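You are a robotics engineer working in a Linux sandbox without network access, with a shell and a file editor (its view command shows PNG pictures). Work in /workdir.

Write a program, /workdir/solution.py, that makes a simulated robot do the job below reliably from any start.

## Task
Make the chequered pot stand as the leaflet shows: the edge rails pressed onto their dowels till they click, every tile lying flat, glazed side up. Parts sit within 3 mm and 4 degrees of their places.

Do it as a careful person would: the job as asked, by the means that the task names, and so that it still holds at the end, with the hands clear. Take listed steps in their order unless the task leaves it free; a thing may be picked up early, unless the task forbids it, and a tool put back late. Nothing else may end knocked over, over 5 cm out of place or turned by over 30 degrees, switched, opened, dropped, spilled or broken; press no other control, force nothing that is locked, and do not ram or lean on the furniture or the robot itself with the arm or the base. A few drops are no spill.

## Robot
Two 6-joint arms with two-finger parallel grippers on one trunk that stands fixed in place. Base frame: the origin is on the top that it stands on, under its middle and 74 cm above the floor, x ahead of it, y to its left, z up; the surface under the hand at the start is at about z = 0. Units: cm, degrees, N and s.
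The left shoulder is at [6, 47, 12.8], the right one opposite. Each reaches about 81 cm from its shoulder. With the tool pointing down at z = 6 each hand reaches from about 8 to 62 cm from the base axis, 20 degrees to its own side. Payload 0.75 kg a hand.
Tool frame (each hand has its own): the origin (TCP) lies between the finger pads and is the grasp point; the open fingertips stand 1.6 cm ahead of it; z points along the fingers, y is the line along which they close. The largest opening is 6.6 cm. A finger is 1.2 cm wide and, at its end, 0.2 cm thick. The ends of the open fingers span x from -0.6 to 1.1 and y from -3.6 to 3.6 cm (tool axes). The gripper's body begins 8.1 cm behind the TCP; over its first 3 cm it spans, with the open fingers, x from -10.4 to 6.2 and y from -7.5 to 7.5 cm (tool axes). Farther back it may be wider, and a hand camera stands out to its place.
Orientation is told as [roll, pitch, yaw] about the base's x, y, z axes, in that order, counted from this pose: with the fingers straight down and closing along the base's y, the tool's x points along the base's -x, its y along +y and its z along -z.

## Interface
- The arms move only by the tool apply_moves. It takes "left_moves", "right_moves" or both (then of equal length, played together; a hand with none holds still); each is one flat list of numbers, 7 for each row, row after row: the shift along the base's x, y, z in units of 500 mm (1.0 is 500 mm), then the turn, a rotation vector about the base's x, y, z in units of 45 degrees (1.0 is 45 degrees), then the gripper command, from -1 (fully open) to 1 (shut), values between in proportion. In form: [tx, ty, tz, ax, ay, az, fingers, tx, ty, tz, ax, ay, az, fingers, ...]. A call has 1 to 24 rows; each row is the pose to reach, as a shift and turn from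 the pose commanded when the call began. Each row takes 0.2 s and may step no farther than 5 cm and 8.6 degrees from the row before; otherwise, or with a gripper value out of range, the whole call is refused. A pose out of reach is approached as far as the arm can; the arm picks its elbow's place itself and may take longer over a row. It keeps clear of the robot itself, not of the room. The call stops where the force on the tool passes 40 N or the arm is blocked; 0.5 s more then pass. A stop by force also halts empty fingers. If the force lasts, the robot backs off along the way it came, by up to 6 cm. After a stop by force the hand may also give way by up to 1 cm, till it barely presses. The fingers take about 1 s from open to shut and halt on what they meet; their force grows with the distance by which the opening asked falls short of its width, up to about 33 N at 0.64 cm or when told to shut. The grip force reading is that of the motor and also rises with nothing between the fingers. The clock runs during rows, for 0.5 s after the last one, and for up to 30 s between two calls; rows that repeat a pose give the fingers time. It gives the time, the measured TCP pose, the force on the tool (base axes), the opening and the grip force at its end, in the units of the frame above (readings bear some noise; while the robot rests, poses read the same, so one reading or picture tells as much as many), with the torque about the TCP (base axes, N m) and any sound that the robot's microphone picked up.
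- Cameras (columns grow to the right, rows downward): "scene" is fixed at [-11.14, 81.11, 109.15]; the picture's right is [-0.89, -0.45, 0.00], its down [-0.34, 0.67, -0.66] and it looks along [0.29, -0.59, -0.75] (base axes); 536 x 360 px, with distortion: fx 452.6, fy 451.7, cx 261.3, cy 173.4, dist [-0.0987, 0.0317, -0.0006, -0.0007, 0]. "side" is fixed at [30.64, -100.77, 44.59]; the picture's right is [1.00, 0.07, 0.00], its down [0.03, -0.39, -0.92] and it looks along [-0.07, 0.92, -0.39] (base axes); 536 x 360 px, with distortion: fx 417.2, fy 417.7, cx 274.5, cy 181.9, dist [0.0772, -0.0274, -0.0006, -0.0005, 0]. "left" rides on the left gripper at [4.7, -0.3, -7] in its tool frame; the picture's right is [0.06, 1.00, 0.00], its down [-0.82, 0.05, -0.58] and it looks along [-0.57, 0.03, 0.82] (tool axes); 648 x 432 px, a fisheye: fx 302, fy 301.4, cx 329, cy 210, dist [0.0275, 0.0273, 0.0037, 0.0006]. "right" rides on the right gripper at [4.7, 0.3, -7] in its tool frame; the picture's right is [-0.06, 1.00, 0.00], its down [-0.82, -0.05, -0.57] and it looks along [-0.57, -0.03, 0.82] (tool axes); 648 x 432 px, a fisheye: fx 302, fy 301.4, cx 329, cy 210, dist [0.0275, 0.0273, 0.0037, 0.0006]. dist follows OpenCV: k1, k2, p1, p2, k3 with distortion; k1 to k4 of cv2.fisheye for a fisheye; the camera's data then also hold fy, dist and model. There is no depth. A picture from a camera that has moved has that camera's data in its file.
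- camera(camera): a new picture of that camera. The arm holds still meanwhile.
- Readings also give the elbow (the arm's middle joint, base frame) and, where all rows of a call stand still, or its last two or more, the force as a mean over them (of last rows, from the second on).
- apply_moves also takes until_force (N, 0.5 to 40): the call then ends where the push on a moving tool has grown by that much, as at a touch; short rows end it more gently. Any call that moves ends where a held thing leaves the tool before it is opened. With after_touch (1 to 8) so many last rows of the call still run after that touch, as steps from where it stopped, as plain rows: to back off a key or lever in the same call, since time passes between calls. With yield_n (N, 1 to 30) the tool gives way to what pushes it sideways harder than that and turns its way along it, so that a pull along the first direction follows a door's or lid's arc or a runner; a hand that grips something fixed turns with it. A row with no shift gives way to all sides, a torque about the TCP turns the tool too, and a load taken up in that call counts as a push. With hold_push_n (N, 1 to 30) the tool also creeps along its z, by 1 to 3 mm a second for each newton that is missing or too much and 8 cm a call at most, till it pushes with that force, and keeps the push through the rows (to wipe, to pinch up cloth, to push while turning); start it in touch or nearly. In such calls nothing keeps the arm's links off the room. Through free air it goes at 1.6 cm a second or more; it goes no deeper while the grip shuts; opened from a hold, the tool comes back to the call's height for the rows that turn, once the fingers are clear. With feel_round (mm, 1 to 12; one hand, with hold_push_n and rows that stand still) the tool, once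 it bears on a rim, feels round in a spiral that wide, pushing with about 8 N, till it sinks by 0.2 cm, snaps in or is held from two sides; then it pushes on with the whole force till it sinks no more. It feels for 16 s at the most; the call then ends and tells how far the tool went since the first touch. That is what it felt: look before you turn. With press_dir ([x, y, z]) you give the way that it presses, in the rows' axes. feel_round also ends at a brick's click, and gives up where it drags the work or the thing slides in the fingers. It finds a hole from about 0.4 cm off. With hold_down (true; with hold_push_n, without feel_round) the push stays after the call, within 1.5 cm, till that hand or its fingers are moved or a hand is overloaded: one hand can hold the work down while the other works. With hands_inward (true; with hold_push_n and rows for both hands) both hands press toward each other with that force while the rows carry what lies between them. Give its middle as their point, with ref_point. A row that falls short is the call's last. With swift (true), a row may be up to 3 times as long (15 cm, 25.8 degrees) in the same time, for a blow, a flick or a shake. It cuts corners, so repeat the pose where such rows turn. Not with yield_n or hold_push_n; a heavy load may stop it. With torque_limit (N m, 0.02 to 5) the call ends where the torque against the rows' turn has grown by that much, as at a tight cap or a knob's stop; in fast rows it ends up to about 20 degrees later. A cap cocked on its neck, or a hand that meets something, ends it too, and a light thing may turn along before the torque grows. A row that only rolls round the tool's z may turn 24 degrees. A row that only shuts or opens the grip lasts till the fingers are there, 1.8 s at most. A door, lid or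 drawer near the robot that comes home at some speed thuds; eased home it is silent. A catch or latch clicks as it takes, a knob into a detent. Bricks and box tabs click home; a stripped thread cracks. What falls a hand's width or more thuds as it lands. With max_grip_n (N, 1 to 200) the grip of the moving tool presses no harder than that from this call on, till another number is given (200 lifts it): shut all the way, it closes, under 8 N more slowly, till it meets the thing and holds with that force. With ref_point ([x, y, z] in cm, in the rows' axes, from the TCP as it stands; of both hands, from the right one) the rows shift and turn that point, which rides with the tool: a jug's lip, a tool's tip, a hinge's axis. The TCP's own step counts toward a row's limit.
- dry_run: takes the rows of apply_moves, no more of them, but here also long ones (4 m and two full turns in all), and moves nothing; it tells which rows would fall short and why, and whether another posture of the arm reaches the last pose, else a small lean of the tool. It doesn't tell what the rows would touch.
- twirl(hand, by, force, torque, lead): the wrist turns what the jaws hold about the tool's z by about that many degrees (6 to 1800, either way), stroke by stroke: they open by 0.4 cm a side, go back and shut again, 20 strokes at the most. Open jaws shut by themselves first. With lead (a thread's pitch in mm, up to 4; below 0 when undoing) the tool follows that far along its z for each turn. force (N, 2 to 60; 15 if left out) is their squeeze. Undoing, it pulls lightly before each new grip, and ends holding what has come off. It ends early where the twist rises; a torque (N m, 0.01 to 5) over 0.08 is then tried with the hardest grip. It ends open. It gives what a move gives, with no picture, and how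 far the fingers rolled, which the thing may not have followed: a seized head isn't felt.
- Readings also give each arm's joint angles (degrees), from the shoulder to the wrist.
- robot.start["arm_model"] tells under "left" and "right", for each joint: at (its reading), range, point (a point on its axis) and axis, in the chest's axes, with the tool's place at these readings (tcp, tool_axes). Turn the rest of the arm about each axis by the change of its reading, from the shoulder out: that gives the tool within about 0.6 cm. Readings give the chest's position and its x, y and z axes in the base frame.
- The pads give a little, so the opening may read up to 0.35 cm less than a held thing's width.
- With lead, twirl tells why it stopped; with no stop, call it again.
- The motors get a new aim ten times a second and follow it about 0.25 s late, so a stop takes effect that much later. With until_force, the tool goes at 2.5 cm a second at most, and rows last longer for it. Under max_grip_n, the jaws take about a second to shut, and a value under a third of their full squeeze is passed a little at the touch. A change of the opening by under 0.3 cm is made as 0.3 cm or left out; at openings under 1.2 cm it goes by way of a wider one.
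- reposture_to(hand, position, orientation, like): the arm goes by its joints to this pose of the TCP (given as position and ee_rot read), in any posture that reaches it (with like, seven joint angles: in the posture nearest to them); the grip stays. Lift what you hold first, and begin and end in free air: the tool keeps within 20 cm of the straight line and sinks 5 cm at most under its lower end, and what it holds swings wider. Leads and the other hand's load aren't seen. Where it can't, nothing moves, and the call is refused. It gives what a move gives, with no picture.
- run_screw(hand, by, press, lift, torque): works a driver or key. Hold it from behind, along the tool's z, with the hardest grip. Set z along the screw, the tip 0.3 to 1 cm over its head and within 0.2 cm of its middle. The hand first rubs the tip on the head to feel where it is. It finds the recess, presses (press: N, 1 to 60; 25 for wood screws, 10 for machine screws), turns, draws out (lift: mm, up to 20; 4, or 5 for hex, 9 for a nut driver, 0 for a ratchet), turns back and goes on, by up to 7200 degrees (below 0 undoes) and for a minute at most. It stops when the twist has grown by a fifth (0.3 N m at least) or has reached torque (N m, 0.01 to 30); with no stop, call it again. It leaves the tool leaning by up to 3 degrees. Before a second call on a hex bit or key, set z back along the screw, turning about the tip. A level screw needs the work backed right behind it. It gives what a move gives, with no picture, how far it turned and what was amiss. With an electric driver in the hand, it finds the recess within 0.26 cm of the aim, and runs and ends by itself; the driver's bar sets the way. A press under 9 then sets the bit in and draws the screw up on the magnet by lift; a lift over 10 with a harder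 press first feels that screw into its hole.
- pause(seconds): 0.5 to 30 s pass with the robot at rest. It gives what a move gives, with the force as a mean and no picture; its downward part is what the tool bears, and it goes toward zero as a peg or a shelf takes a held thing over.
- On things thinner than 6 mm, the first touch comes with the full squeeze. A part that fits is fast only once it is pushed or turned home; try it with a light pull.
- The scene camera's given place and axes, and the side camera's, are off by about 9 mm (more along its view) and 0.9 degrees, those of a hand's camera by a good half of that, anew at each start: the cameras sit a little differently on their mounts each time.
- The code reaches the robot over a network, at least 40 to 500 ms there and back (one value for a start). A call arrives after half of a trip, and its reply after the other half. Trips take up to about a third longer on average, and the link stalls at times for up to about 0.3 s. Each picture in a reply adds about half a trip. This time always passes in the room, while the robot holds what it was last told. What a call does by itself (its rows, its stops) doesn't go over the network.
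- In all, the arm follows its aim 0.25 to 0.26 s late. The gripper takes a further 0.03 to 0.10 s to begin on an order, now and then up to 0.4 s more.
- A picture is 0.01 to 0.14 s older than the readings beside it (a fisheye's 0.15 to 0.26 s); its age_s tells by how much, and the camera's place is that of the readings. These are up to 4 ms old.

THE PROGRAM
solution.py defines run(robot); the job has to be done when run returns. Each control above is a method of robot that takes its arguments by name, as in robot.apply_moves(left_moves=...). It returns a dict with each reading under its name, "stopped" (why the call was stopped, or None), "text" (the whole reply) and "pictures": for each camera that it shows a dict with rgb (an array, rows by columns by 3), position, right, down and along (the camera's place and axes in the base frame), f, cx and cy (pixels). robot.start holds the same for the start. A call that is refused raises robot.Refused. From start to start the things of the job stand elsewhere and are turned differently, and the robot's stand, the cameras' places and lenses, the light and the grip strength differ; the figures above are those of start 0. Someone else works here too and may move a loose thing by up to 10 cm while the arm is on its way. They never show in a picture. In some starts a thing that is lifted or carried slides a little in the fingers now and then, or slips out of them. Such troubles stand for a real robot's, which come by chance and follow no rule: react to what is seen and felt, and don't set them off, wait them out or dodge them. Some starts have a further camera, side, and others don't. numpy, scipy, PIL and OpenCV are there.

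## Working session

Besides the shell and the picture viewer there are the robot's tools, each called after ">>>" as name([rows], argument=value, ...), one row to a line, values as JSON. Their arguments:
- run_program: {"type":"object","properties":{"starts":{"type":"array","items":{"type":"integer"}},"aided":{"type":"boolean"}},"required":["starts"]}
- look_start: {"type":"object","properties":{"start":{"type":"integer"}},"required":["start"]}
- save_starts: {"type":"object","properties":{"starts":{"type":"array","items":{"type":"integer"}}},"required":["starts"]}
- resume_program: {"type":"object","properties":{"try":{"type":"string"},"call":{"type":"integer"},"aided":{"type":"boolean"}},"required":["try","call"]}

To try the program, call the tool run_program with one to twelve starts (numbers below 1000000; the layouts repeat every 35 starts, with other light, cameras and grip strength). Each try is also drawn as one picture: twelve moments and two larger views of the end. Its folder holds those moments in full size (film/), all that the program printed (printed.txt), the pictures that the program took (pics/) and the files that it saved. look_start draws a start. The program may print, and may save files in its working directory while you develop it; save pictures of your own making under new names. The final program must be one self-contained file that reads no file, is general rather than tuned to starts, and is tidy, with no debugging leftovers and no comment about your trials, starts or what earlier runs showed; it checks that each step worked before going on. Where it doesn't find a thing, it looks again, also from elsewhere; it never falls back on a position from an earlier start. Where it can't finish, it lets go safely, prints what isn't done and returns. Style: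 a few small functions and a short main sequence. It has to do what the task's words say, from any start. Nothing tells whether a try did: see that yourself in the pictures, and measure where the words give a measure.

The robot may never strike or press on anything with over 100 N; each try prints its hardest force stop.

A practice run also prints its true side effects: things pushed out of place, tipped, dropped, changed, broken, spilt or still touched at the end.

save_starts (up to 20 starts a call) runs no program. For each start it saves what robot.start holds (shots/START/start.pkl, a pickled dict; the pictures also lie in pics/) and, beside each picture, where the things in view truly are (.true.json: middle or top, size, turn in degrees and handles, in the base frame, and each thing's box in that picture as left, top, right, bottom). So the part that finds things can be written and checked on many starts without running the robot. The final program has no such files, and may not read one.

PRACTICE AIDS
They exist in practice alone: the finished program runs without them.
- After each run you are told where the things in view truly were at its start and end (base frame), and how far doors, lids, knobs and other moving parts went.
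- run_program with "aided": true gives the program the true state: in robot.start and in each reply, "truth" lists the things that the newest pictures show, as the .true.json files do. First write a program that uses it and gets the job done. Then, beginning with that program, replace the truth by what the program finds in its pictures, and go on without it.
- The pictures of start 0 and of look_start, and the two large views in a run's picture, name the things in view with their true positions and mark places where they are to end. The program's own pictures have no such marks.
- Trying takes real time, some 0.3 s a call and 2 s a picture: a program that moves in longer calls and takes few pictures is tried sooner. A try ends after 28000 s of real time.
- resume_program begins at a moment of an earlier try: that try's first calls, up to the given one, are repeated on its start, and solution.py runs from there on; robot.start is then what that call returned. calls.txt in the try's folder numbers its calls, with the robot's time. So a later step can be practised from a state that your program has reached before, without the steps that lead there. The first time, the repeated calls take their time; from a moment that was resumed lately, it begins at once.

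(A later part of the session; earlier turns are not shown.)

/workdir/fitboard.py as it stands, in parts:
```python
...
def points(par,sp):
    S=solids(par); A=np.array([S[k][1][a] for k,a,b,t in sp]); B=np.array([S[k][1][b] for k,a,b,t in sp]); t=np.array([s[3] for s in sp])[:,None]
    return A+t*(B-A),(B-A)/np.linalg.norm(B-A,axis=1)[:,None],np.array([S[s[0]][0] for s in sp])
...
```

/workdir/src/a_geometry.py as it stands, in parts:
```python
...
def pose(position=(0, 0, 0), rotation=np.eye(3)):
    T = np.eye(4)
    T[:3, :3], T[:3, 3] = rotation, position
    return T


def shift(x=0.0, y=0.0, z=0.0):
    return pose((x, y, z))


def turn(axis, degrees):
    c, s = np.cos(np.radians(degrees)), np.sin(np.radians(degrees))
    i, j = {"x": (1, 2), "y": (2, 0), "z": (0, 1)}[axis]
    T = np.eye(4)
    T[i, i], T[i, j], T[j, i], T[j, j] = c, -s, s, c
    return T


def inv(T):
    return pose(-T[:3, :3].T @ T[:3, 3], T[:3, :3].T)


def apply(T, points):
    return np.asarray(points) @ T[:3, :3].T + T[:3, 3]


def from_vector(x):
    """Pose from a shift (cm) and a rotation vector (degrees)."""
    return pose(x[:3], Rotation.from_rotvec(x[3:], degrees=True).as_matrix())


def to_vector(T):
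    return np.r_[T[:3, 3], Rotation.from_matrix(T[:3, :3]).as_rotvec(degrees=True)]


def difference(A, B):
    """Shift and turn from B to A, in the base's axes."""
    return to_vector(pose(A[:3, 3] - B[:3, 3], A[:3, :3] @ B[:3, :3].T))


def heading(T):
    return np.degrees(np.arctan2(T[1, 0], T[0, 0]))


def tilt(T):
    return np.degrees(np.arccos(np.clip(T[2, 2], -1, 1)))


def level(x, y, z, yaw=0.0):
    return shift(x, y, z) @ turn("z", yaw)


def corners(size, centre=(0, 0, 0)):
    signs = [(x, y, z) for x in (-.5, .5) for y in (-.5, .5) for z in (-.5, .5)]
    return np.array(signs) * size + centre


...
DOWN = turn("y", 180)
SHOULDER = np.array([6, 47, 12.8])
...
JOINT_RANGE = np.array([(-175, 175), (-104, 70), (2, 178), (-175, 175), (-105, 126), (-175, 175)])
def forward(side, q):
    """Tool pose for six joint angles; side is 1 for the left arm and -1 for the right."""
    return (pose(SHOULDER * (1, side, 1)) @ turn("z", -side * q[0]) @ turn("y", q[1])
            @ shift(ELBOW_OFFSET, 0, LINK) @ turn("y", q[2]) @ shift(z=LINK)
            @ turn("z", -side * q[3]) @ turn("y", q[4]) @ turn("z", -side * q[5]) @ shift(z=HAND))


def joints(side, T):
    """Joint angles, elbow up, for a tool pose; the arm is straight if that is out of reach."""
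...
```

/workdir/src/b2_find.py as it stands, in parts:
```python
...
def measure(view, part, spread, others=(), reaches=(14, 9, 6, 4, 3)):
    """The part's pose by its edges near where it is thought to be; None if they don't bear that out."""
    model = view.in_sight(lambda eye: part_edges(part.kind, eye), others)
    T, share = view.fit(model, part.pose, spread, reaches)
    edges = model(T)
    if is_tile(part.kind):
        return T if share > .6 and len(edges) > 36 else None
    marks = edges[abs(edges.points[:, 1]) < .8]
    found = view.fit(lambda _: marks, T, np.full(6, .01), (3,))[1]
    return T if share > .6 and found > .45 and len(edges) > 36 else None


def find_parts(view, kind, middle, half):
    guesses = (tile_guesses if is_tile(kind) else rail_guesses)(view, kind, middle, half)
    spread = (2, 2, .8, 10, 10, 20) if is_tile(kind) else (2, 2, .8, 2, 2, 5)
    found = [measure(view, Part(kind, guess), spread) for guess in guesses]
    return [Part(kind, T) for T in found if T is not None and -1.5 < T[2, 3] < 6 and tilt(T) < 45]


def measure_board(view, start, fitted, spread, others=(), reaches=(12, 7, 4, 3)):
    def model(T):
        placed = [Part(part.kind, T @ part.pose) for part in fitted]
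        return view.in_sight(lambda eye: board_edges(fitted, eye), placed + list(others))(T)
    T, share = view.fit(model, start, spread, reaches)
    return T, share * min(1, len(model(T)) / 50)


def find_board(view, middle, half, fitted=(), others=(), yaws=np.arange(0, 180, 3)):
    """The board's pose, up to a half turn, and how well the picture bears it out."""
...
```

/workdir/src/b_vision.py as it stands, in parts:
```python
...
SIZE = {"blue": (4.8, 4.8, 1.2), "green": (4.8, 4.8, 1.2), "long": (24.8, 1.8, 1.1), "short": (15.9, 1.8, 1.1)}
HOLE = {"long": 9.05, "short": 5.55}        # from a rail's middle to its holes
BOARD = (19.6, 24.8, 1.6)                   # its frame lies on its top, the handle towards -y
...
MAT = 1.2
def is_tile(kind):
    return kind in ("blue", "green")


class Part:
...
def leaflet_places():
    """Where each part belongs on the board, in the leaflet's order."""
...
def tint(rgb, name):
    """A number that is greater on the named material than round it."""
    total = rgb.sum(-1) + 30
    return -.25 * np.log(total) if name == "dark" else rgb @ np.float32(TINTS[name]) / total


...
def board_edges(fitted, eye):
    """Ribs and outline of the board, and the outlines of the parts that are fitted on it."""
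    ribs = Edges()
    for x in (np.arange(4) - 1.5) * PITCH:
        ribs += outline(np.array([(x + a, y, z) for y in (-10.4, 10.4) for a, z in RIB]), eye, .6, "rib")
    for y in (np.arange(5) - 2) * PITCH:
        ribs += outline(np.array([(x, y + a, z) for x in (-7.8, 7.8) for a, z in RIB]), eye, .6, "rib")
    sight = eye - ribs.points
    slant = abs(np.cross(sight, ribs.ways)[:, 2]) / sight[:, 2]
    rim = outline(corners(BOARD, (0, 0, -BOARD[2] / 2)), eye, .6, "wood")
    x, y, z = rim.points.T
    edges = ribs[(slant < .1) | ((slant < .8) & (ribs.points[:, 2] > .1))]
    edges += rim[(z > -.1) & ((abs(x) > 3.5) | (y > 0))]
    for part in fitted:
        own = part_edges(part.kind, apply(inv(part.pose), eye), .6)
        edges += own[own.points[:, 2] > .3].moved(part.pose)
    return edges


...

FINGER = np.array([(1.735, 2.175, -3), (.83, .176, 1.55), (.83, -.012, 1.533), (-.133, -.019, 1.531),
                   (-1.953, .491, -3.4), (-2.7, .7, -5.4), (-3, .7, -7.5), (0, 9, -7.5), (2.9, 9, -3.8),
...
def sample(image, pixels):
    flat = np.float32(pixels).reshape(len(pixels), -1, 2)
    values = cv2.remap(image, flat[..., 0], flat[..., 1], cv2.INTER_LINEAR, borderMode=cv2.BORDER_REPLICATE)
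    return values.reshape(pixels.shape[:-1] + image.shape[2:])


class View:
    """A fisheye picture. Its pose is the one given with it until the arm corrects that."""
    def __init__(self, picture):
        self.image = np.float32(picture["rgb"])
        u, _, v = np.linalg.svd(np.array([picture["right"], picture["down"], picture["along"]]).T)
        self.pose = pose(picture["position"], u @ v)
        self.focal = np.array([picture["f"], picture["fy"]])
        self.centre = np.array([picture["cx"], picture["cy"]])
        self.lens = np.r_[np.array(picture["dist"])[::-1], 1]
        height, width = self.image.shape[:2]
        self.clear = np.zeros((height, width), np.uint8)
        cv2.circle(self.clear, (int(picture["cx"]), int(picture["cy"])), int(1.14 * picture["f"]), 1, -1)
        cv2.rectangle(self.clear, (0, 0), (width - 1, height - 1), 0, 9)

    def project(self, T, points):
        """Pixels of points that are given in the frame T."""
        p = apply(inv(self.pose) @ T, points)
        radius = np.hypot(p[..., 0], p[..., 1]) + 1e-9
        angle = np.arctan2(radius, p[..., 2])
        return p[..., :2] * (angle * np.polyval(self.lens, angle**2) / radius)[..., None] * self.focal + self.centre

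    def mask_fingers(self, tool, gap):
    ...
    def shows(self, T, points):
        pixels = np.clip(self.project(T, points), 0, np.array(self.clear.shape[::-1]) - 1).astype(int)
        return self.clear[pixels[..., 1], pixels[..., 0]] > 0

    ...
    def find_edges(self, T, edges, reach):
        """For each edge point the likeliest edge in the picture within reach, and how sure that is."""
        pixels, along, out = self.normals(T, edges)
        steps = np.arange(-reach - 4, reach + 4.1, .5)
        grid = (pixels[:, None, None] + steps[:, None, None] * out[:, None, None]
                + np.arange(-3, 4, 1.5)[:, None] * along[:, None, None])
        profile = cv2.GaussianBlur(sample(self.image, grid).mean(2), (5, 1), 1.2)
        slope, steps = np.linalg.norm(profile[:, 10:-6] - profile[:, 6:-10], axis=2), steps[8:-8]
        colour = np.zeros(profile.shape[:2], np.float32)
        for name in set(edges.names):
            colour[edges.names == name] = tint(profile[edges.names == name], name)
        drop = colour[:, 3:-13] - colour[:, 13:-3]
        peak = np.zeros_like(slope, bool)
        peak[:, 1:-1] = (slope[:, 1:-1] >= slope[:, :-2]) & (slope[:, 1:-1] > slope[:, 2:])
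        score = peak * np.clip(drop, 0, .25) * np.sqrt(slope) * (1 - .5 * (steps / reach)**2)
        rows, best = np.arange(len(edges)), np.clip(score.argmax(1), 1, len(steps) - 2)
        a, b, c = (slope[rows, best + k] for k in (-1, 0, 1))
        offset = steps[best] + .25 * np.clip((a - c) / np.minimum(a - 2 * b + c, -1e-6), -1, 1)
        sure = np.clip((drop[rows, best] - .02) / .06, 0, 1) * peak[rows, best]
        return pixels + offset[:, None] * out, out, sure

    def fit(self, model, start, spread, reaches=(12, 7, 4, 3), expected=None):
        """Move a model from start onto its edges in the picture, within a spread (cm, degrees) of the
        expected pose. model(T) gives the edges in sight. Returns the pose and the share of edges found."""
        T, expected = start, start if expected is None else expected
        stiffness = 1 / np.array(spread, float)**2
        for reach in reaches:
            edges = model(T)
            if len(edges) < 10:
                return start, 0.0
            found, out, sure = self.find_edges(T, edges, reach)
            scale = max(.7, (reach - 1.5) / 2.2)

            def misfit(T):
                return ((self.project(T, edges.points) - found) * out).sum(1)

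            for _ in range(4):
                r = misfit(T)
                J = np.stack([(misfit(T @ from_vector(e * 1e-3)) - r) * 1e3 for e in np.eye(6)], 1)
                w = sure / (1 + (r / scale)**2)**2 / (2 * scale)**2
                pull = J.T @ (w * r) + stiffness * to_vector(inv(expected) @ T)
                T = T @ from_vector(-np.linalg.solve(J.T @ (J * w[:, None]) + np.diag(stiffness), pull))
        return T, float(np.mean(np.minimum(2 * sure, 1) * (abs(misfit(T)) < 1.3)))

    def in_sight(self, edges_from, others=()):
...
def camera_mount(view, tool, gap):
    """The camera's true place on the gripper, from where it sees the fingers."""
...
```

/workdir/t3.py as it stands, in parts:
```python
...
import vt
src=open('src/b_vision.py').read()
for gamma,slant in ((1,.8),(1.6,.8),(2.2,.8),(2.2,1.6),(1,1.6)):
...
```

```bash
cd /workdir; python - <<'E'
s=open('src/b_vision.py').read()
s=s.replace("""        profile = cv2.GaussianBlur(sample(self.image, grid).mean(2), (5, 1), 1.2)
        slope, steps = np.linalg.norm(profile[:, 10:-6] - profile[:, 6:-10], axis=2), steps[8:-8]
        colour = np.zeros(profile.shape[:2], np.float32)
        for name in set(edges.names):
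            colour[edges.names == name] = tint(profile[edges.names == name], name)
""","""        light = cv2.GaussianBlur(sample(self.light, grid).mean(2), (5, 1), 1.2)
        slope, steps = np.linalg.norm(light[:, 10:-6] - light[:, 6:-10], axis=2), steps[8:-8]
        colour = np.zeros(light.shape[:2], np.float32)
        for name in set(edges.names):
            colour[edges.names == name] = tint(light[edges.names == name]**(1 / GAMMA), name)
""").replace("""        self.image = np.float32(picture["rgb"])
""","""        self.image = np.float32(picture["rgb"])
        self.light = self.image**GAMMA
""").replace("slant < .8","slant < 1.6").replace("""FINGER = np.array(""","""GAMMA = 1.6
FINGER = np.array(""")
open('src/b_vision.py','w').write(s)
s=open('src/b2_find.py').read()
a=s.index("    marks = edges[abs"); b=s.index("def find_parts")
s=s[:a]+'''    rings = edges[edges.points[:, 2] == .55]
    rings = rings[(abs(rings.points[:, 1]) < .8) & (abs(rings.points[:, 0]) < HOLE[part.kind] + 1)]
    ends = edges[abs(edges.points[:, 0]) > part.size[0] / 2 - .01]
    return T if share > .6 and view.share(T, rings) > .4 and (len(ends) < 3 or view.share(T, ends) > .4) else None


'''+s[b:]
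open('src/b2_find.py','w').write(s)
s=open('src/b_vision.py').read()
s=s.replace('''        return T, float(np.mean(np.minimum(2 * sure, 1) * (abs(misfit(T)) < 1.3)))
''','''        return T, self.share(T, edges)

    def share(self, T, edges):
        """The share of these edges that the picture shows where they should be."""
        if len(edges) < 3:
            return 0.0
        found, _, sure = self.find_edges(T, edges, 3)
        return float(np.mean(np.minimum(2 * sure, 1) * (np.linalg.norm(found - self.project(T, edges.points), axis=1) < 1.4)))
''')
open('src/b_vision.py','w').write(s)
E
cat > src/c_arm.py <<'E'


# ---------------------------------------------------------------- an arm with its camera

OPEN = 6.6
SHOULDER_LAG = 0.9      # degrees by which friction keeps the shoulder behind its command, at least
ERROR_SPREAD = (1.2, .5, .5, 2.5, 1, 2.5, .6, .6, .6)


class Arm:
    def __init__(self, robot, name):
        self.robot, self.name, self.side = robot, name, 1 if name == "left" else -1
        self.reply = robot.start
        self.aim = self.read()          # the pose last commanded
        self.bias = np.zeros(6)         # command less reading, for each joint
        self.sinking = 0                # the way in which the shoulder was driven last
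        self.error = np.zeros(9)        # true less read: six joint angles and a shift
        self.gap = OPEN                 # the opening last commanded
        self.held = None                # the part in the fingers, in the tool's frame
        view = View(robot.start["pictures"][name])
        self.given_mount = inv(self.aim) @ view.pose
        self.mount, self.mount_share = camera_mount(view, self.aim, self.opening())

    def value(self, key):
        return np.array(self.reply[f"{self.name}_{key}"], float)

    def opening(self):
        return float(self.value("opening"))

    def read(self):
        rotation = Rotation.from_euler("xyz", self.value("ee_rot"), degrees=True).as_matrix()
        return pose(self.value("position"), rotation) @ DOWN

    def correct(self, read, error=None):
        error = self.error if error is None else error
        return pose(error[6:]) @ forward(self.side, joints(self.side, read) + error[:6])

    def tool(self):
        return self.correct(self.read())

    def joints_for(self, tool):
        return joints(self.side, pose(-self.error[6:]) @ tool) - self.error[:6]

    def look(self):
        view = View(self.robot.camera(camera=self.name)["pictures"][self.name])
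        view.read = view.pose @ inv(self.given_mount)
        view.tool = self.correct(view.read)
        view.pose = view.tool @ self.mount
        view.mask_fingers(view.tool, self.opening() + (.1 if self.held else 0))
        return view

    def play(self, poses, **options):
        """Command the poses one after another; tells why the arm stopped, if it did."""
        fingers = 1 - 2 * self.gap / OPEN
        for first in range(0, len(poses), 20):
            chunk = poses[first:first + 20]
            rows = [np.r_[difference(T, self.aim) / (50, 50, 50, 45, 45, 45), fingers] for T in chunk]
            self.reply = self.robot.apply_moves(**{self.name + "_moves": np.ravel(rows).tolist()}, **options)
            self.aim = chunk[-1]
            if self.reply["stopped"]:
                self.aim = self.read()
                return self.reply["stopped"]
        return None

    def path(self, start, end, speed):
        """Poses along a straight line, turning about the vertical the way that the wrist allows."""
        step = joints(self.side, end) - joints(self.side, start)
        yaw = heading(end @ turn("z", 90)) - heading(start @ turn("z", 90))
        yaw += 360 * round((self.side * (step[5] - step[0]) - yaw) / 360)
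        move = difference(end, start)[:3]
        tip = difference(turn("z", -yaw) @ end, start)[3:]

        def at(along, turned):
            rotation = turn("z", turned * yaw) @ from_vector(np.r_[0, 0, 0, turned * tip]) @ start
            return pose(start[:3, 3] + along * move, rotation[:3, :3])

        def least_bend(early):
            return min(joints(self.side, at(t, t + early * t * (1 - t)))[2] for t in (.2, .4, .6, .8))

        early = 0 if least_bend(0) > 40 else max((0, -.9, .9), key=least_bend)
        t = np.linspace(0, 1, 41)
        turned = t + early * t * (1 - t)
        effort = np.maximum(np.linalg.norm(move) / speed / 40, (abs(yaw) + np.linalg.norm(tip)) / 6.5 * np.diff(turned))
        rows = np.r_[0, np.cumsum(effort + 1e-9)]
        marks = np.linspace(0, 1, int(np.ceil(rows[-1])) + 1)[1:] * rows[-1]
        if len(marks) > 3:
            marks = np.r_[marks[0] / 3, marks[:-1], rows[-1] - marks[0] / 3, rows[-1]]
        return [at(a, b) for a, b in zip(np.interp(marks, rows, t), np.interp(marks, rows, turned))]

    def command_for(self, tool):
        return forward(self.side, self.joints_for(tool) + self.bias + np.eye(6)[1] * SHOULDER_LAG * self.sinking)

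    def travel(self, *tools, speed=3.5):
        """Go through these poses, to within a centimetre or two."""
        self.sinking, start, poses = 0, self.aim, []
        for tool in tools:
            end = self.command_for(tool)
            poses, start = poses + self.path(start, end, speed), end
        stopped = self.play(poses + [start])
        miss = self.joints_for(tools[-1]) - joints(self.side, self.read())
        if not stopped and abs(miss).max() < 6:
            self.bias += miss * (.8, 0, .8, .8, .8, .8)
        return stopped

    def move(self, tool, speed=1.5, learn=True):
        """A short, close move. It learns from how far the joints come to rest beside their goal."""
        goal, before = self.joints_for(tool), joints(self.side, self.read())
        if abs(goal[1] - before[1]) > .15:
            self.sinking = np.sign(goal[1] - before[1])
        stopped = self.play(self.path(self.aim, self.command_for(tool), speed))
        miss = goal - joints(self.side, self.read())
        if learn and not stopped:
            self.bias = np.clip(self.bias + miss * np.where(abs(miss) > .5, .9, .6), -6, 6)
        return difference(tool, self.tool())

    def settle(self, tool, tolerance, tries=5, slack=.2):
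        """Move until the tool is that near to its goal sideways, and within slack in height."""
        for _ in range(tries):
            miss = self.move(tool)
            if np.hypot(*miss[:2]) < tolerance and abs(miss[2]) < slack and abs(miss[3:]).max() < 7 * tolerance:
                return True
        return False

    def fingers(self, gap):
        self.gap = gap
        self.play([self.aim])
        return self.opening()

    def calibrate(self, sights, board=None):
        """Fit the errors of the readings to sights of the board: (read pose, board in the tool's frame)."""
        first = self.correct(sights[0][0]) @ sights[0][1]

        def board_at(x):
            return level(x[9], x[10], MAT + BOARD[2], x[11]) if board is None else board

        def misfit(x):
            tools = [self.correct(read, x[:9]) for read, _ in sights]
            seen = [difference(tool @ sight[1], board_at(x)) / np.repeat((.07, .25), 3) for tool, sight in zip(tools, sights)]
            return np.r_[np.ravel(seen), x[:9] / ERROR_SPREAD, (tools[-1] - sights[-1][0])[:3, 3] / .4]

        fit = least_squares(misfit, np.r_[np.zeros(9), first[:2, 3], heading(first)], loss="soft_l1")
        self.error = fit.x[:9]
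        return board_at(fit.x), np.sqrt(np.mean(fit.fun**2))
E
cat > src/d_scene.py <<'E'


# ---------------------------------------------------------------- what is known of the table

class Trouble(Exception):
    """A step didn't work."""


BODY = corners((16.6, 15, 3), (-2.1, 0, -9.6))      # the gripper's body, in the tool's frame
CARRY = 8.5                                         # height of a carried part, or of empty fingertips
DEPTH = .42                                         # how far below a part's top the fingertips hold it


class Scene:
    def __init__(self, robot):
        self.arms = [Arm(robot, "right"), Arm(robot, "left")]
        self.board = None
        self.leaflet = None     # frame at the foot of the leaflet, which leans back behind the board
        self.loose = []         # parts on the table
        self.fitted = []        # parts on the board, in its frame
        self.active = None

    def open_places(self):
        return [place for place in leaflet_places()
                if all(np.linalg.norm((part.pose - place.pose)[:2, 3]) > 2 for part in self.fitted)]

    def on_board(self):
        return [Part(part.kind, self.board @ part.pose) for part in self.fitted]

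    def note(self, part):
        """Enter a part that was seen, unless it is known or is fitted on the board."""
        known = self.loose + self.on_board()
        if all(np.linalg.norm((part.pose - other.pose)[:2, 3]) > 2.6 for other in known):
            self.loose.append(part)


def grip(kind, lean, along=0.0):
    """The tool's pose in the frame of a part that it holds by the top of its sides."""
    return shift(along, 0, SIZE[kind][2] / 2 - DEPTH) @ DOWN @ turn("y", lean) @ shift(-.35, 0, -1.55)


def quarters(kind):
    return [turn("z", angle) for angle in range(0, 360, 90 if is_tile(kind) else 180)]


def strain(scene, arm, tool):
    """How awkward a tool pose is for the arm; infinite if it is out of reach or the gripper would bump."""
    q = arm.joints_for(tool)
    margin = np.minimum(q - JOINT_RANGE[:, 0], JOINT_RANGE[:, 1] - q)
    body = apply(tool, BODY)
    room = body[:, 2].min() - 3.0
    if scene.leaflet is not None:
        x, y, z = apply(inv(scene.leaflet), body).T
        room = min(room, np.maximum(.57 * z - x, abs(y) - 23).min())
    posts = np.array([(0, 0), SHOULDER[:2], SHOULDER[:2] * (1, -1)])
    room = min(room, (np.linalg.norm(body[:, None, :2] - posts, axis=2) - (4, 5, 5)).min())
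    if margin.min() < 6 or q[2] < 30 or q[4] < 20 or room < .5:
        return np.inf
    excess = np.array([(60 - q[2]) / 12, (abs(q[3]) - 20) / 25, (45 - q[4]) / 12, (22 - margin.min()) / 10, 3 - room])
    return float((np.maximum(excess, 0)**2).sum()) + abs(q[5]) / 1000


def easiest(scene, arm, tools):
    tool = min(tools, key=lambda tool: strain(scene, arm, tool))
    return tool if strain(scene, arm, tool) < np.inf else None


def go(scene, arm, tool, speed=3.5):
    """Travel to a tool pose above everything on the table, with the other arm out of the way."""
    if scene.active not in (None, arm):
        park(scene, scene.active)
    scene.active = arm
    here, route = arm.tool(), []
    height = CARRY + 1.5
    if np.linalg.norm(difference(tool, here)[:2]) > 1.5 or np.linalg.norm(difference(tool, here)[3:]) > 12:
        route = [shift(z=height - end[2, 3]) @ end if end[2, 3] < height else end for end in (here, tool)]
        route[1:1] = [shift(x=42 - end[0, 3]) @ end for end in route if end[0, 3] > 48.5]
        route = [stop for stop in route if stop is not here and stop is not tool]
    if arm.travel(*route, tool, speed=speed):
        raise Trouble(f"the {arm.name} arm was stopped on its way")


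def park(scene, arm):
    scene.active = None
    go(scene, arm, shift(27, 42 * arm.side, 22) @ DOWN)
    scene.active = None


def view_from(scene, arm, x, y, height, yaws=(0, 45, 90), lean=15):
    """A picture from above a point, with the hand turned as suits the arm."""
    for back in np.arange(0, 1, .05):
        spot = (1 - back) * np.array([x, y]) + back * np.array([25, 25 * arm.side])
        tool = easiest(scene, arm, [level(*spot, height, yaw * arm.side) @ DOWN @ turn("y", lean) for yaw in yaws])
        if tool is not None and strain(scene, arm, tool) < 4:
            go(scene, arm, tool)
            return arm.look()
    raise Trouble(f"the {arm.name} arm can't look there")


def handle_side(view, board):
    """The board's pose, turned so that its handle lies towards -y; None if the picture leaves that open."""
    handle = np.array([(x, -y, -.4) for x in (-1.3, 1.3) for y in (13.3, 14, 14.7)])
    woods = []
    for T in (board, board @ turn("z", 180)):
        seen = handle[view.shows(T, handle)]
        beside = np.vstack([handle + (4, 0, 0), handle - (4, 0, 0)])
        beside = beside[view.shows(T, beside)]
        if len(seen) < 3 or len(beside) < 3:
            woods.append(0.0)
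        else:
            wood, mat = (np.median(tint(sample(view.image, view.project(T, P)[None]), "wood")) for P in (seen, beside))
            woods.append(wood - mat)
    return (board if woods[0] > woods[1] else board @ turn("z", 180)) if max(woods) > .04 else None


def locate_board(scene, arm):
    """Look for the board from one place after another."""
    near = [] if scene.board is None else [scene.board[:2, 3]]
    for x, y in near + [(36, 0), (36, -12), (36, 12), (26, 0), (36, -24), (36, 24)]:
        view = view_from(scene, arm, x, y, 20, (90,), 20)
        hidden = [Part(arm.held.kind, view.tool @ arm.held.pose)] if arm.held else []
        yaws = np.arange(0, 180, 3) if scene.board is None else heading(scene.board) + np.arange(-60, 61, 3)
        board, share = find_board(view, (x, y), 25, scene.fitted, hidden, yaws)
        if share > .6 and scene.board is None:
            board = handle_side(view, board)
        if share > .6 and board is not None:
            return level(*board[:2, 3], MAT + BOARD[2], heading(board))
    raise Trouble("the board isn't to be seen")


def calibrate(scene, arm):
    """Learn the arm's errors from views of the board; the first arm also fixes where the board is."""
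    for _ in range(3):
        board = locate_board(scene, arm) if scene.board is None else scene.board
        x, y = board[:2, 3]
        sights = []
        for dx, dy, height, yaw, lean in ((0, 5, 18, 90, 20), (-3, 5, 12, 135, 15), (-5, 6, 15, 0, 10), (1, 4, 10, 90, 22)):
            view = view_from(scene, arm, x + dx, y + dy * arm.side, height, (yaw,), lean)
            seen, share = find_board(view, (x, y), 5, yaws=heading(board) + np.arange(-9, 10, 3))
            if share > .7:
                sights.append((view.read, inv(view.tool) @ seen))
                board, misfit = arm.calibrate(sights, scene.board)
        if len(sights) >= 3 and misfit < 1.5:
            scene.board = board
            return
        scene.board, arm.error = None, np.zeros(9)
    raise Trouble(f"the {arm.name} camera's views of the board don't agree")


def look_round(scene, arm, spots):
    """Enter the loose parts that are seen from above these spots, the nearest sightings first."""
    sightings = []
    for x, y in spots:
        view = view_from(scene, arm, x, y, 20)
        for kind in SIZE:
            for part in find_parts(view, kind, view.pose[:2, 3], 32):
                sightings.append((np.linalg.norm((part.pose - view.pose)[:3, 3]), part))
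    for _, part in sorted(sightings, key=lambda sighting: sighting[0]):
        scene.note(part)


def survey(scene):
    for arm in scene.arms:
        park(scene, arm)
    for arm in scene.arms:
        calibrate(scene, arm)
        if scene.leaflet is None:
            scene.leaflet = shift(*scene.board[:2, 3] + (15.2, -2))
        y = scene.board[1, 3]
        look_round(scene, arm, [(40, y + 29 * arm.side), (30, 46 * arm.side), (22, 27 * arm.side), (17, 9 * arm.side)])
E
cat > src/e_pick.py <<'E'


# ---------------------------------------------------------------- choosing and taking a part

LEANS = {20: 0, 10: .3, 28: .6, 0: .8}      # leans of the tool (degrees), with how little they are liked


def opening_for(kind):
    return 6.2 if is_tile(kind) else 3.8


def crowded(scene, part, tool):
    """Whether the open fingers would come down on another part."""
    half = opening_for(part.kind) / 2
    tips = np.array([(x, side * (half + y), z) for side in (1, -1) for x in (-.3, .9)
                     for y, z in ((0, 1.6), (.3, 1.6), (.7, .6))])
    others = [other for other in scene.loose + scene.on_board() if other is not part]
    return any((abs(apply(inv(other.pose) @ tool, tips)) < other.size / 2 + (.25, .25, .05)).all(1).any()
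               for other in others)


def best_pick(scene, arm, part, hold):
    """(cost, the part's pose turned as it is to be gripped)"""
    options = [(strain(scene, arm, T @ hold) + strain(scene, arm, shift(z=7) @ T @ hold) / 4
                + 20 * crowded(scene, part, T @ hold), T) for T in (part.pose @ Q for Q in quarters(part.kind))]
    return min(options, key=lambda option: option[0])


def best_drop(scene, arm, kind, goal, hold):
    """(cost, the quarter turn of the goal that suits the arm)"""
    options = [(strain(scene, arm, goal @ Q @ hold) + strain(scene, arm, shift(z=5) @ goal @ Q @ hold) / 4, Q)
               for Q in quarters(kind)]
    return min(options, key=lambda option: option[0])


def holds(kind):
    offsets = {"long": (0, 2.5, 5), "short": (0, 2)}.get(kind, (0,))
    return [(cost + along / 5, grip(kind, lean, along)) for lean, cost in LEANS.items() for along in offsets]


def choose(scene, places):
    """The next job: (arm, part, hold, place). The place is None if the part has to go to the other arm first."""
    kind = places[0].kind
    parts = [part for part in scene.loose if part.kind == kind]
    ways = [(arm, cost, hold) for arm in scene.arms for cost, hold in holds(kind)]
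    pick = np.array([[cost + best_pick(scene, arm, part, hold)[0] for arm, cost, hold in ways] for part in parts])
    drop = np.array([[best_drop(scene, arm, kind, scene.board @ place.pose, hold)[0] for arm, _, hold in ways]
                     for place in places])
    direct = pick[:, None] + drop
    relayed = pick.min(1)[:, None] + drop.min(1) + 6
    cost = np.minimum(np.minimum(direct.min(2), relayed), 1e3)
    pairs = zip(*linear_sum_assignment(cost))
    i, j = min(pairs, key=lambda ij: (cost[ij] >= 1e3, ways[pick[ij[0]].argmin()][0] is not scene.active, cost[ij]))
    if cost[i, j] >= 1e3:
        raise Trouble(f"no arm can bring a {NAMES[kind]} to its place")
    if direct[i, j].min() <= relayed[i, j]:
        arm, _, hold = ways[direct[i, j].argmin()]
        return arm, parts[i], hold, places[j]
    arm, _, hold = ways[pick[i].argmin()]
    return arm, parts[i], hold, None


def see_again(scene, view, part):
    """Bring a loose part's pose up to date; False if it isn't where it was."""
    others = [other for other in scene.loose + scene.on_board() if other is not part]
    seen = measure(view, part, (1, 1, .5, 6, 6, 8) if is_tile(part.kind) else (1, 1, .4, 1, .5, 3), others)
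    if seen is None:
        found = [other.pose for other in find_parts(view, part.kind, part.pose[:2, 3], 4)
                 if np.linalg.norm((other.pose - part.pose)[:2, 3]) < 2.5]
        seen = found[0] if found else None
    if seen is not None:
        part.pose = seen
    return seen is not None


def see_held(scene, arm, view, spread):
    """Bring the held part's pose in the fingers up to date."""
    seen = measure(view, Part(arm.held.kind, view.tool @ arm.held.pose), spread)
    if seen is not None:
        arm.held.pose = inv(view.tool) @ seen
    return seen is not None


def holding(arm):
    return abs(arm.opening() + .1 - arm.held.size[1]) < .35


def pick_up(scene, arm, part, hold):
    arm.gap = opening_for(part.kind)

    def above(height):
        cost, T = best_pick(scene, arm, part, hold)
        if cost == np.inf:
            raise Trouble(f"the {NAMES[part.kind]} lies awkwardly")
        return T @ shift(z=min(height, 1.5)) @ pose(T[2, :3] * max(height - 1.5, 0)) @ hold

    go(scene, arm, above(6))
    if not see_again(scene, arm.look(), part):
        raise Lost(part)
    if np.linalg.norm(difference(above(6), arm.tool())[3:]) > 12:
        go(scene, arm, above(6))
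    arm.move(above(3))
    arm.settle(above(1.3), .2, 3, .3)
    if not see_again(scene, arm.look(), part):
        raise Lost(part)
    if np.linalg.norm(difference(above(1.3), arm.tool())[:3]) > 2.5:
        raise Trouble(f"the {NAMES[part.kind]} has moved")
    arm.settle(above(.8), .12, 3, .25)
    arm.settle(above(.05), .15, 3, .08)
    taken = best_pick(scene, arm, part, hold)[1]
    arm.fingers(0)
    arm.held = Part(part.kind, inv(arm.tool()) @ taken)
    if not holding(arm):
        arm.held = None
        arm.fingers(opening_for(part.kind))
        raise Trouble(f"the fingers missed the {NAMES[part.kind]}")
    scene.loose.remove(part)
    arm.travel(shift(z=4) @ arm.tool(), speed=1.5)
    if not see_held(scene, arm, arm.look(), (.5, .15, .4, 4, 4, 4)):
        raise Trouble("not seen in hand")
E
cat > exp/dbg.py <<'E'


import pickle, time, traceback
LOG=[]; OUT=open('out.txt','w'); np.set_printoptions(linewidth=200,suppress=True,precision=2)
def say(*a): print(*a,file=OUT); OUT.flush()
_play=Arm.play; _look=Arm.look
def play(self,poses,**o):
    r=_play(self,poses,**o); R=self.reply
    LOG.append(dict(tag='play',n=self.name,aim=self.aim,read=self.read(),bias=self.bias.copy(),sink=self.sinking,reply={k:v for k,v in R.items() if k not in('truth','pictures')},rows=len(poses),opt=o))
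    extra=[l for l in R['text'].split('\n') if not l.startswith(('time','left','right','chest','truth'))]
    if extra or r: say('   !!',R['time'],r,extra)
    return r
TRUTH=[None]; NP=[0]
def look(self):
    cam=self.robot.camera; box={}
    class Rb:
        def camera(s,**k): box['r']=cam(**k); return box['r']
    rb=self.robot; self.robot=Rb(); v=_look(self); self.robot=rb
    r=box['r']; TRUTH[0]=r.get('truth'); NP[0]+=1
    LOG.append(dict(tag='pic',k=NP[0],n=self.name,pic=r['pictures'][self.name],pose=v.pose,tool=v.tool,read=v.read,gap=self.opening()+(.1 if self.held else 0),truth=TRUTH[0],held=self.held and (self.held.kind,self.held.pose.copy()),where=traceback.extract_stack()[-2].name,time=self.reply['time'],
      scene=SC[0] and dict(board=SC[0].board,loose=[(p.kind,p.pose) for p in SC[0].loose],fitted=[(p.kind,p.pose) for p in SC[0].fitted])))
    return v
Arm.play=play; Arm.look=look; SC=[None]
_init=Scene.__init__
def init(self,robot): _init(self,robot); SC[0]=self
Scene.__init__=init
def dump(): pickle.dump(LOG,open('log.pkl','wb'))
E
cat > exp/e5.py <<'E'
NAMES={k:k for k in SIZE}
class Lost(Trouble): pass
def rel_err(scene,arm,goal):
    view=arm.look(); ok=see_held(scene,arm,view,(.1,.05,.05,.5,.3,.5))
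    B,q=measure_board(view,scene.board,scene.fitted,(1,1,.2,.6,.6,2),[Part(arm.held.kind,view.tool@arm.held.pose)])
    say('  pic',NP[0],ok,'board',difference(B,scene.board),round(q,2),'held',to_vector(HOLD@arm.held.pose),'err',to_vector(inv(B@goal)@view.tool@arm.held.pose))
    if q>.5: scene.board=level(*B[:2,3],2.8,heading(B))
    return B
def state(arm,B,goal): return f"t {arm.reply['time']} rel {to_vector(inv(B@goal)@arm.tool()@arm.held.pose)} F {arm.value('force')} op {arm.opening()}"
def main(robot):
    global HOLD
    scene=Scene(robot); survey(scene)
    say('board',to_vector(scene.board),[a.error for a in scene.arms])
    for p in scene.loose:
        t=min(robot.start['truth'],key=lambda t:np.linalg.norm(p.pose[:3,3]-t['centre'])); say(p.kind,t['name'],t['centre'],p.pose[:3,3]-t['centre'],round(tilt(p.pose)),t['tilt'])
    for k in range(4):
        places=scene.open_places(); places=[p for p in places if p.kind==places[0].kind]
        arm,part,hold,place=choose(scene,places); HOLD=hold
        say('job',arm.name,part.kind,part.pose[:3,3],place and place.pose[:3,3],to_vector(hold@DOWN))
        pick_up(scene,arm,part,hold); say('  held',to_vector(hold@arm.held.pose),arm.opening())
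        goal=place.pose@best_drop(scene,arm,part.kind,scene.board@place.pose,hold)[1]
        at=lambda B,h:B@shift(z=h)@goal@inv(arm.held.pose)
        go(scene,arm,at(scene.board,4),2.5); B=rel_err(scene,arm,goal)
        arm.move(at(B,2.4)); arm.settle(at(B,1.5),.08,4); B=rel_err(scene,arm,goal)
        say('  settled',arm.settle(at(B,1.25),.04,8,.15),state(arm,B,goal))
        for h in (.7,.2,-.5,-1.5,-2.5,-3.5,-4.5,-6,-7.5):
            q=arm.joints_for(at(B,max(h,.2)))+arm.bias; r=np.hypot(*(arm.tool()[:2,3]-SHOULDER[:2]*(1,arm.side)))
            q[1]+=SHOULDER_LAG+np.degrees(max(.2-h,0)/r)
            arm.play(arm.path(arm.aim,forward(arm.side,q),.4)+[forward(arm.side,q)]*2); say('   h',h,state(arm,B,goal))
            if 'click' in arm.reply['text'] or (h<-2 and (inv(B@goal)@arm.tool()@arm.held.pose)[2,3]>.75): break
        rel_err(scene,arm,goal); say('   truth',[(t['centre'],t['yaw'],t['tilt']) for t in TRUTH[0] if part.kind in t['name']])
        arm.sinking=0; arm.play(arm.path(arm.aim,arm.command_for(arm.tool()),1.5)); arm.fingers(3); arm.held=None
        arm.travel(shift(z=6)@arm.tool()); scene.fitted.append(place); v=arm.look()
        B,q=measure_board(v,scene.board,scene.fitted,(1,1,.2,.6,.6,2)); say('  after',difference(B,scene.board),q,[(t['centre'],t['yaw'],t['tilt']) for t in TRUTH[0] if part.kind in t['name']])
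def run(robot):
    try: main(robot)
    finally: dump()
E
cat src/a_geometry.py src/b_vision.py src/b2_find.py src/c_arm.py src/d_scene.py src/e_pick.py exp/dbg.py exp/e5.py > solution.py; python -c "import solution"
```

```text
(no output)
```

>>> run_program(starts=[2], aided=true)

```text
start 2: the program crashed; ended at 13 s after 6 calls; force stops 0; side effects: none; picture: runs/009_start2/film.png
truly, at the start (base frame, cm): blue tile middle [17.7, 12.3, 1.4], turned 106.0 degrees; green tile middle [33.2, 41.6, 1.6], turned -91.0 degrees; blue tile middle [17.3, -22.4, 1.4], turned 27.0 degrees; green tile middle [24.9, -35.2, 1.8], turned 167.0 degrees; blue tile middle [33.4, 29.3, 1.8], turned 75.0 degrees; green tile middle [33.6, -42.8, 1.8], turned 145.0 degrees; blue tile middle [32.5, -32.5, 1.8], turned -87.0 degrees; green tile middle [22.3, -13.6, 1.8], turned -140.0 degrees; blue tile middle [32.5, 20.5, 1.8], turned -91.0 degrees; green tile middle [32.5, -24.5, 1.8], turned -92.0 degrees; blue tile middle [12.0, -34.0, 0.6], turned -3.0 degrees; green tile middle [9.4, 23.6, 0.6], turned -1.0 degrees; long edge rail middle [41.5, 27.8, 1.8], turned -90.0 degrees; long edge rail middle [47.0, 27.8, 1.8], turned -90.0 degrees; short edge rail middle [41.5, -32.0, 1.8], turned 0.0 degrees; short edge rail middle [47.0, -32.0, 1.8], turned 0.0 degrees
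truly, at the end (base frame, cm): blue tile middle [17.7, 12.3, 1.4], turned 106.0 degrees; green tile middle [33.2, 41.6, 1.6], turned -91.0 degrees; blue tile middle [17.3, -22.4, 1.4], turned 27.0 degrees; green tile middle [24.9, -35.2, 1.8], turned 167.0 degrees; blue tile middle [33.4, 29.3, 1.8], turned 75.0 degrees; green tile middle [33.6, -42.8, 1.8], turned 145.0 degrees; blue tile middle [32.5, -32.5, 1.8], turned -87.0 degrees; green tile middle [22.3, -13.6, 1.8], turned -140.0 degrees; blue tile middle [32.5, 20.5, 1.8], turned -91.0 degrees; green tile middle [32.5, -24.5, 1.8], turned -92.0 degrees; blue tile middle [12.0, -34.0, 0.6], turned -3.0 degrees; green tile middle [9.4, 23.6, 0.6], turned -1.0 degrees; long edge rail middle [41.5, 27.8, 1.8], turned -90.0 degrees; long edge rail middle [47.0, 27.8, 1.8], turned -90.0 degrees; short edge rail middle [41.5, -32.0, 1.8], turned 0.0 degrees; short edge rail middle [47.0, -32.0, 1.8], turned 0.0 degrees
Traceback (most recent call last):
  File "solution.py", line 961, in run
    try: main(robot)
         ~~~~^^^^^^^
  File "solution.py", line 937, in main
    scene=Scene(robot); survey(scene)
                        ~~~~~~^^^^^^^
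  File "solution.py", line 774, in survey
    calibrate(scene, arm)
    ~~~~~~~~~^^^^^^^^^^^^
  File "solution.py", line 746, in calibrate
    view = view_from(scene, arm, x + dx, y + dy * arm.side, height, (yaw,), lean)
  File "solution.py", line 705, in view_from
    raise Trouble(f"the {arm.name} arm can't look there")
<run_path>.Trouble: the right arm can't look there
```

```bash
cd /workdir; cut -c1-230 runs/009_start2/out.txt | head -100
```

```text
(no output)
```

```bash
cd /workdir; ls; wc -l src/* exp/*
```

```text
ba.py
ba2.py
ba3.py
ba4.py
ba5.py
dow.py
exp
fitboard.py
fitfinger.py
hid.py
hid2.py
jd.py
jd2.py
leaf.py
out.txt
pics
recs.pkl
recs2.pkl
recs3.pkl
recs4.pkl
recs5.pkl
runs
sh.py
shots
solution.py
src
st.py
start0
straight.py
t1.py
t2.py
t3.py
tools.py
v
vis0.py
vis1.py
vt.py
   92 src/a_geometry.py
  106 src/b2_find.py
  267 src/b_vision.py
  143 src/c_arm.py
  170 src/d_scene.py
  120 src/e_pick.py
   36 exp/base.py
   27 exp/dbg.py
   30 exp/e1.py
   29 exp/e2.py
   31 exp/e3.py
   48 exp/e4.py
   37 exp/e5.py
   19 exp/kin.py
 1155 total
```

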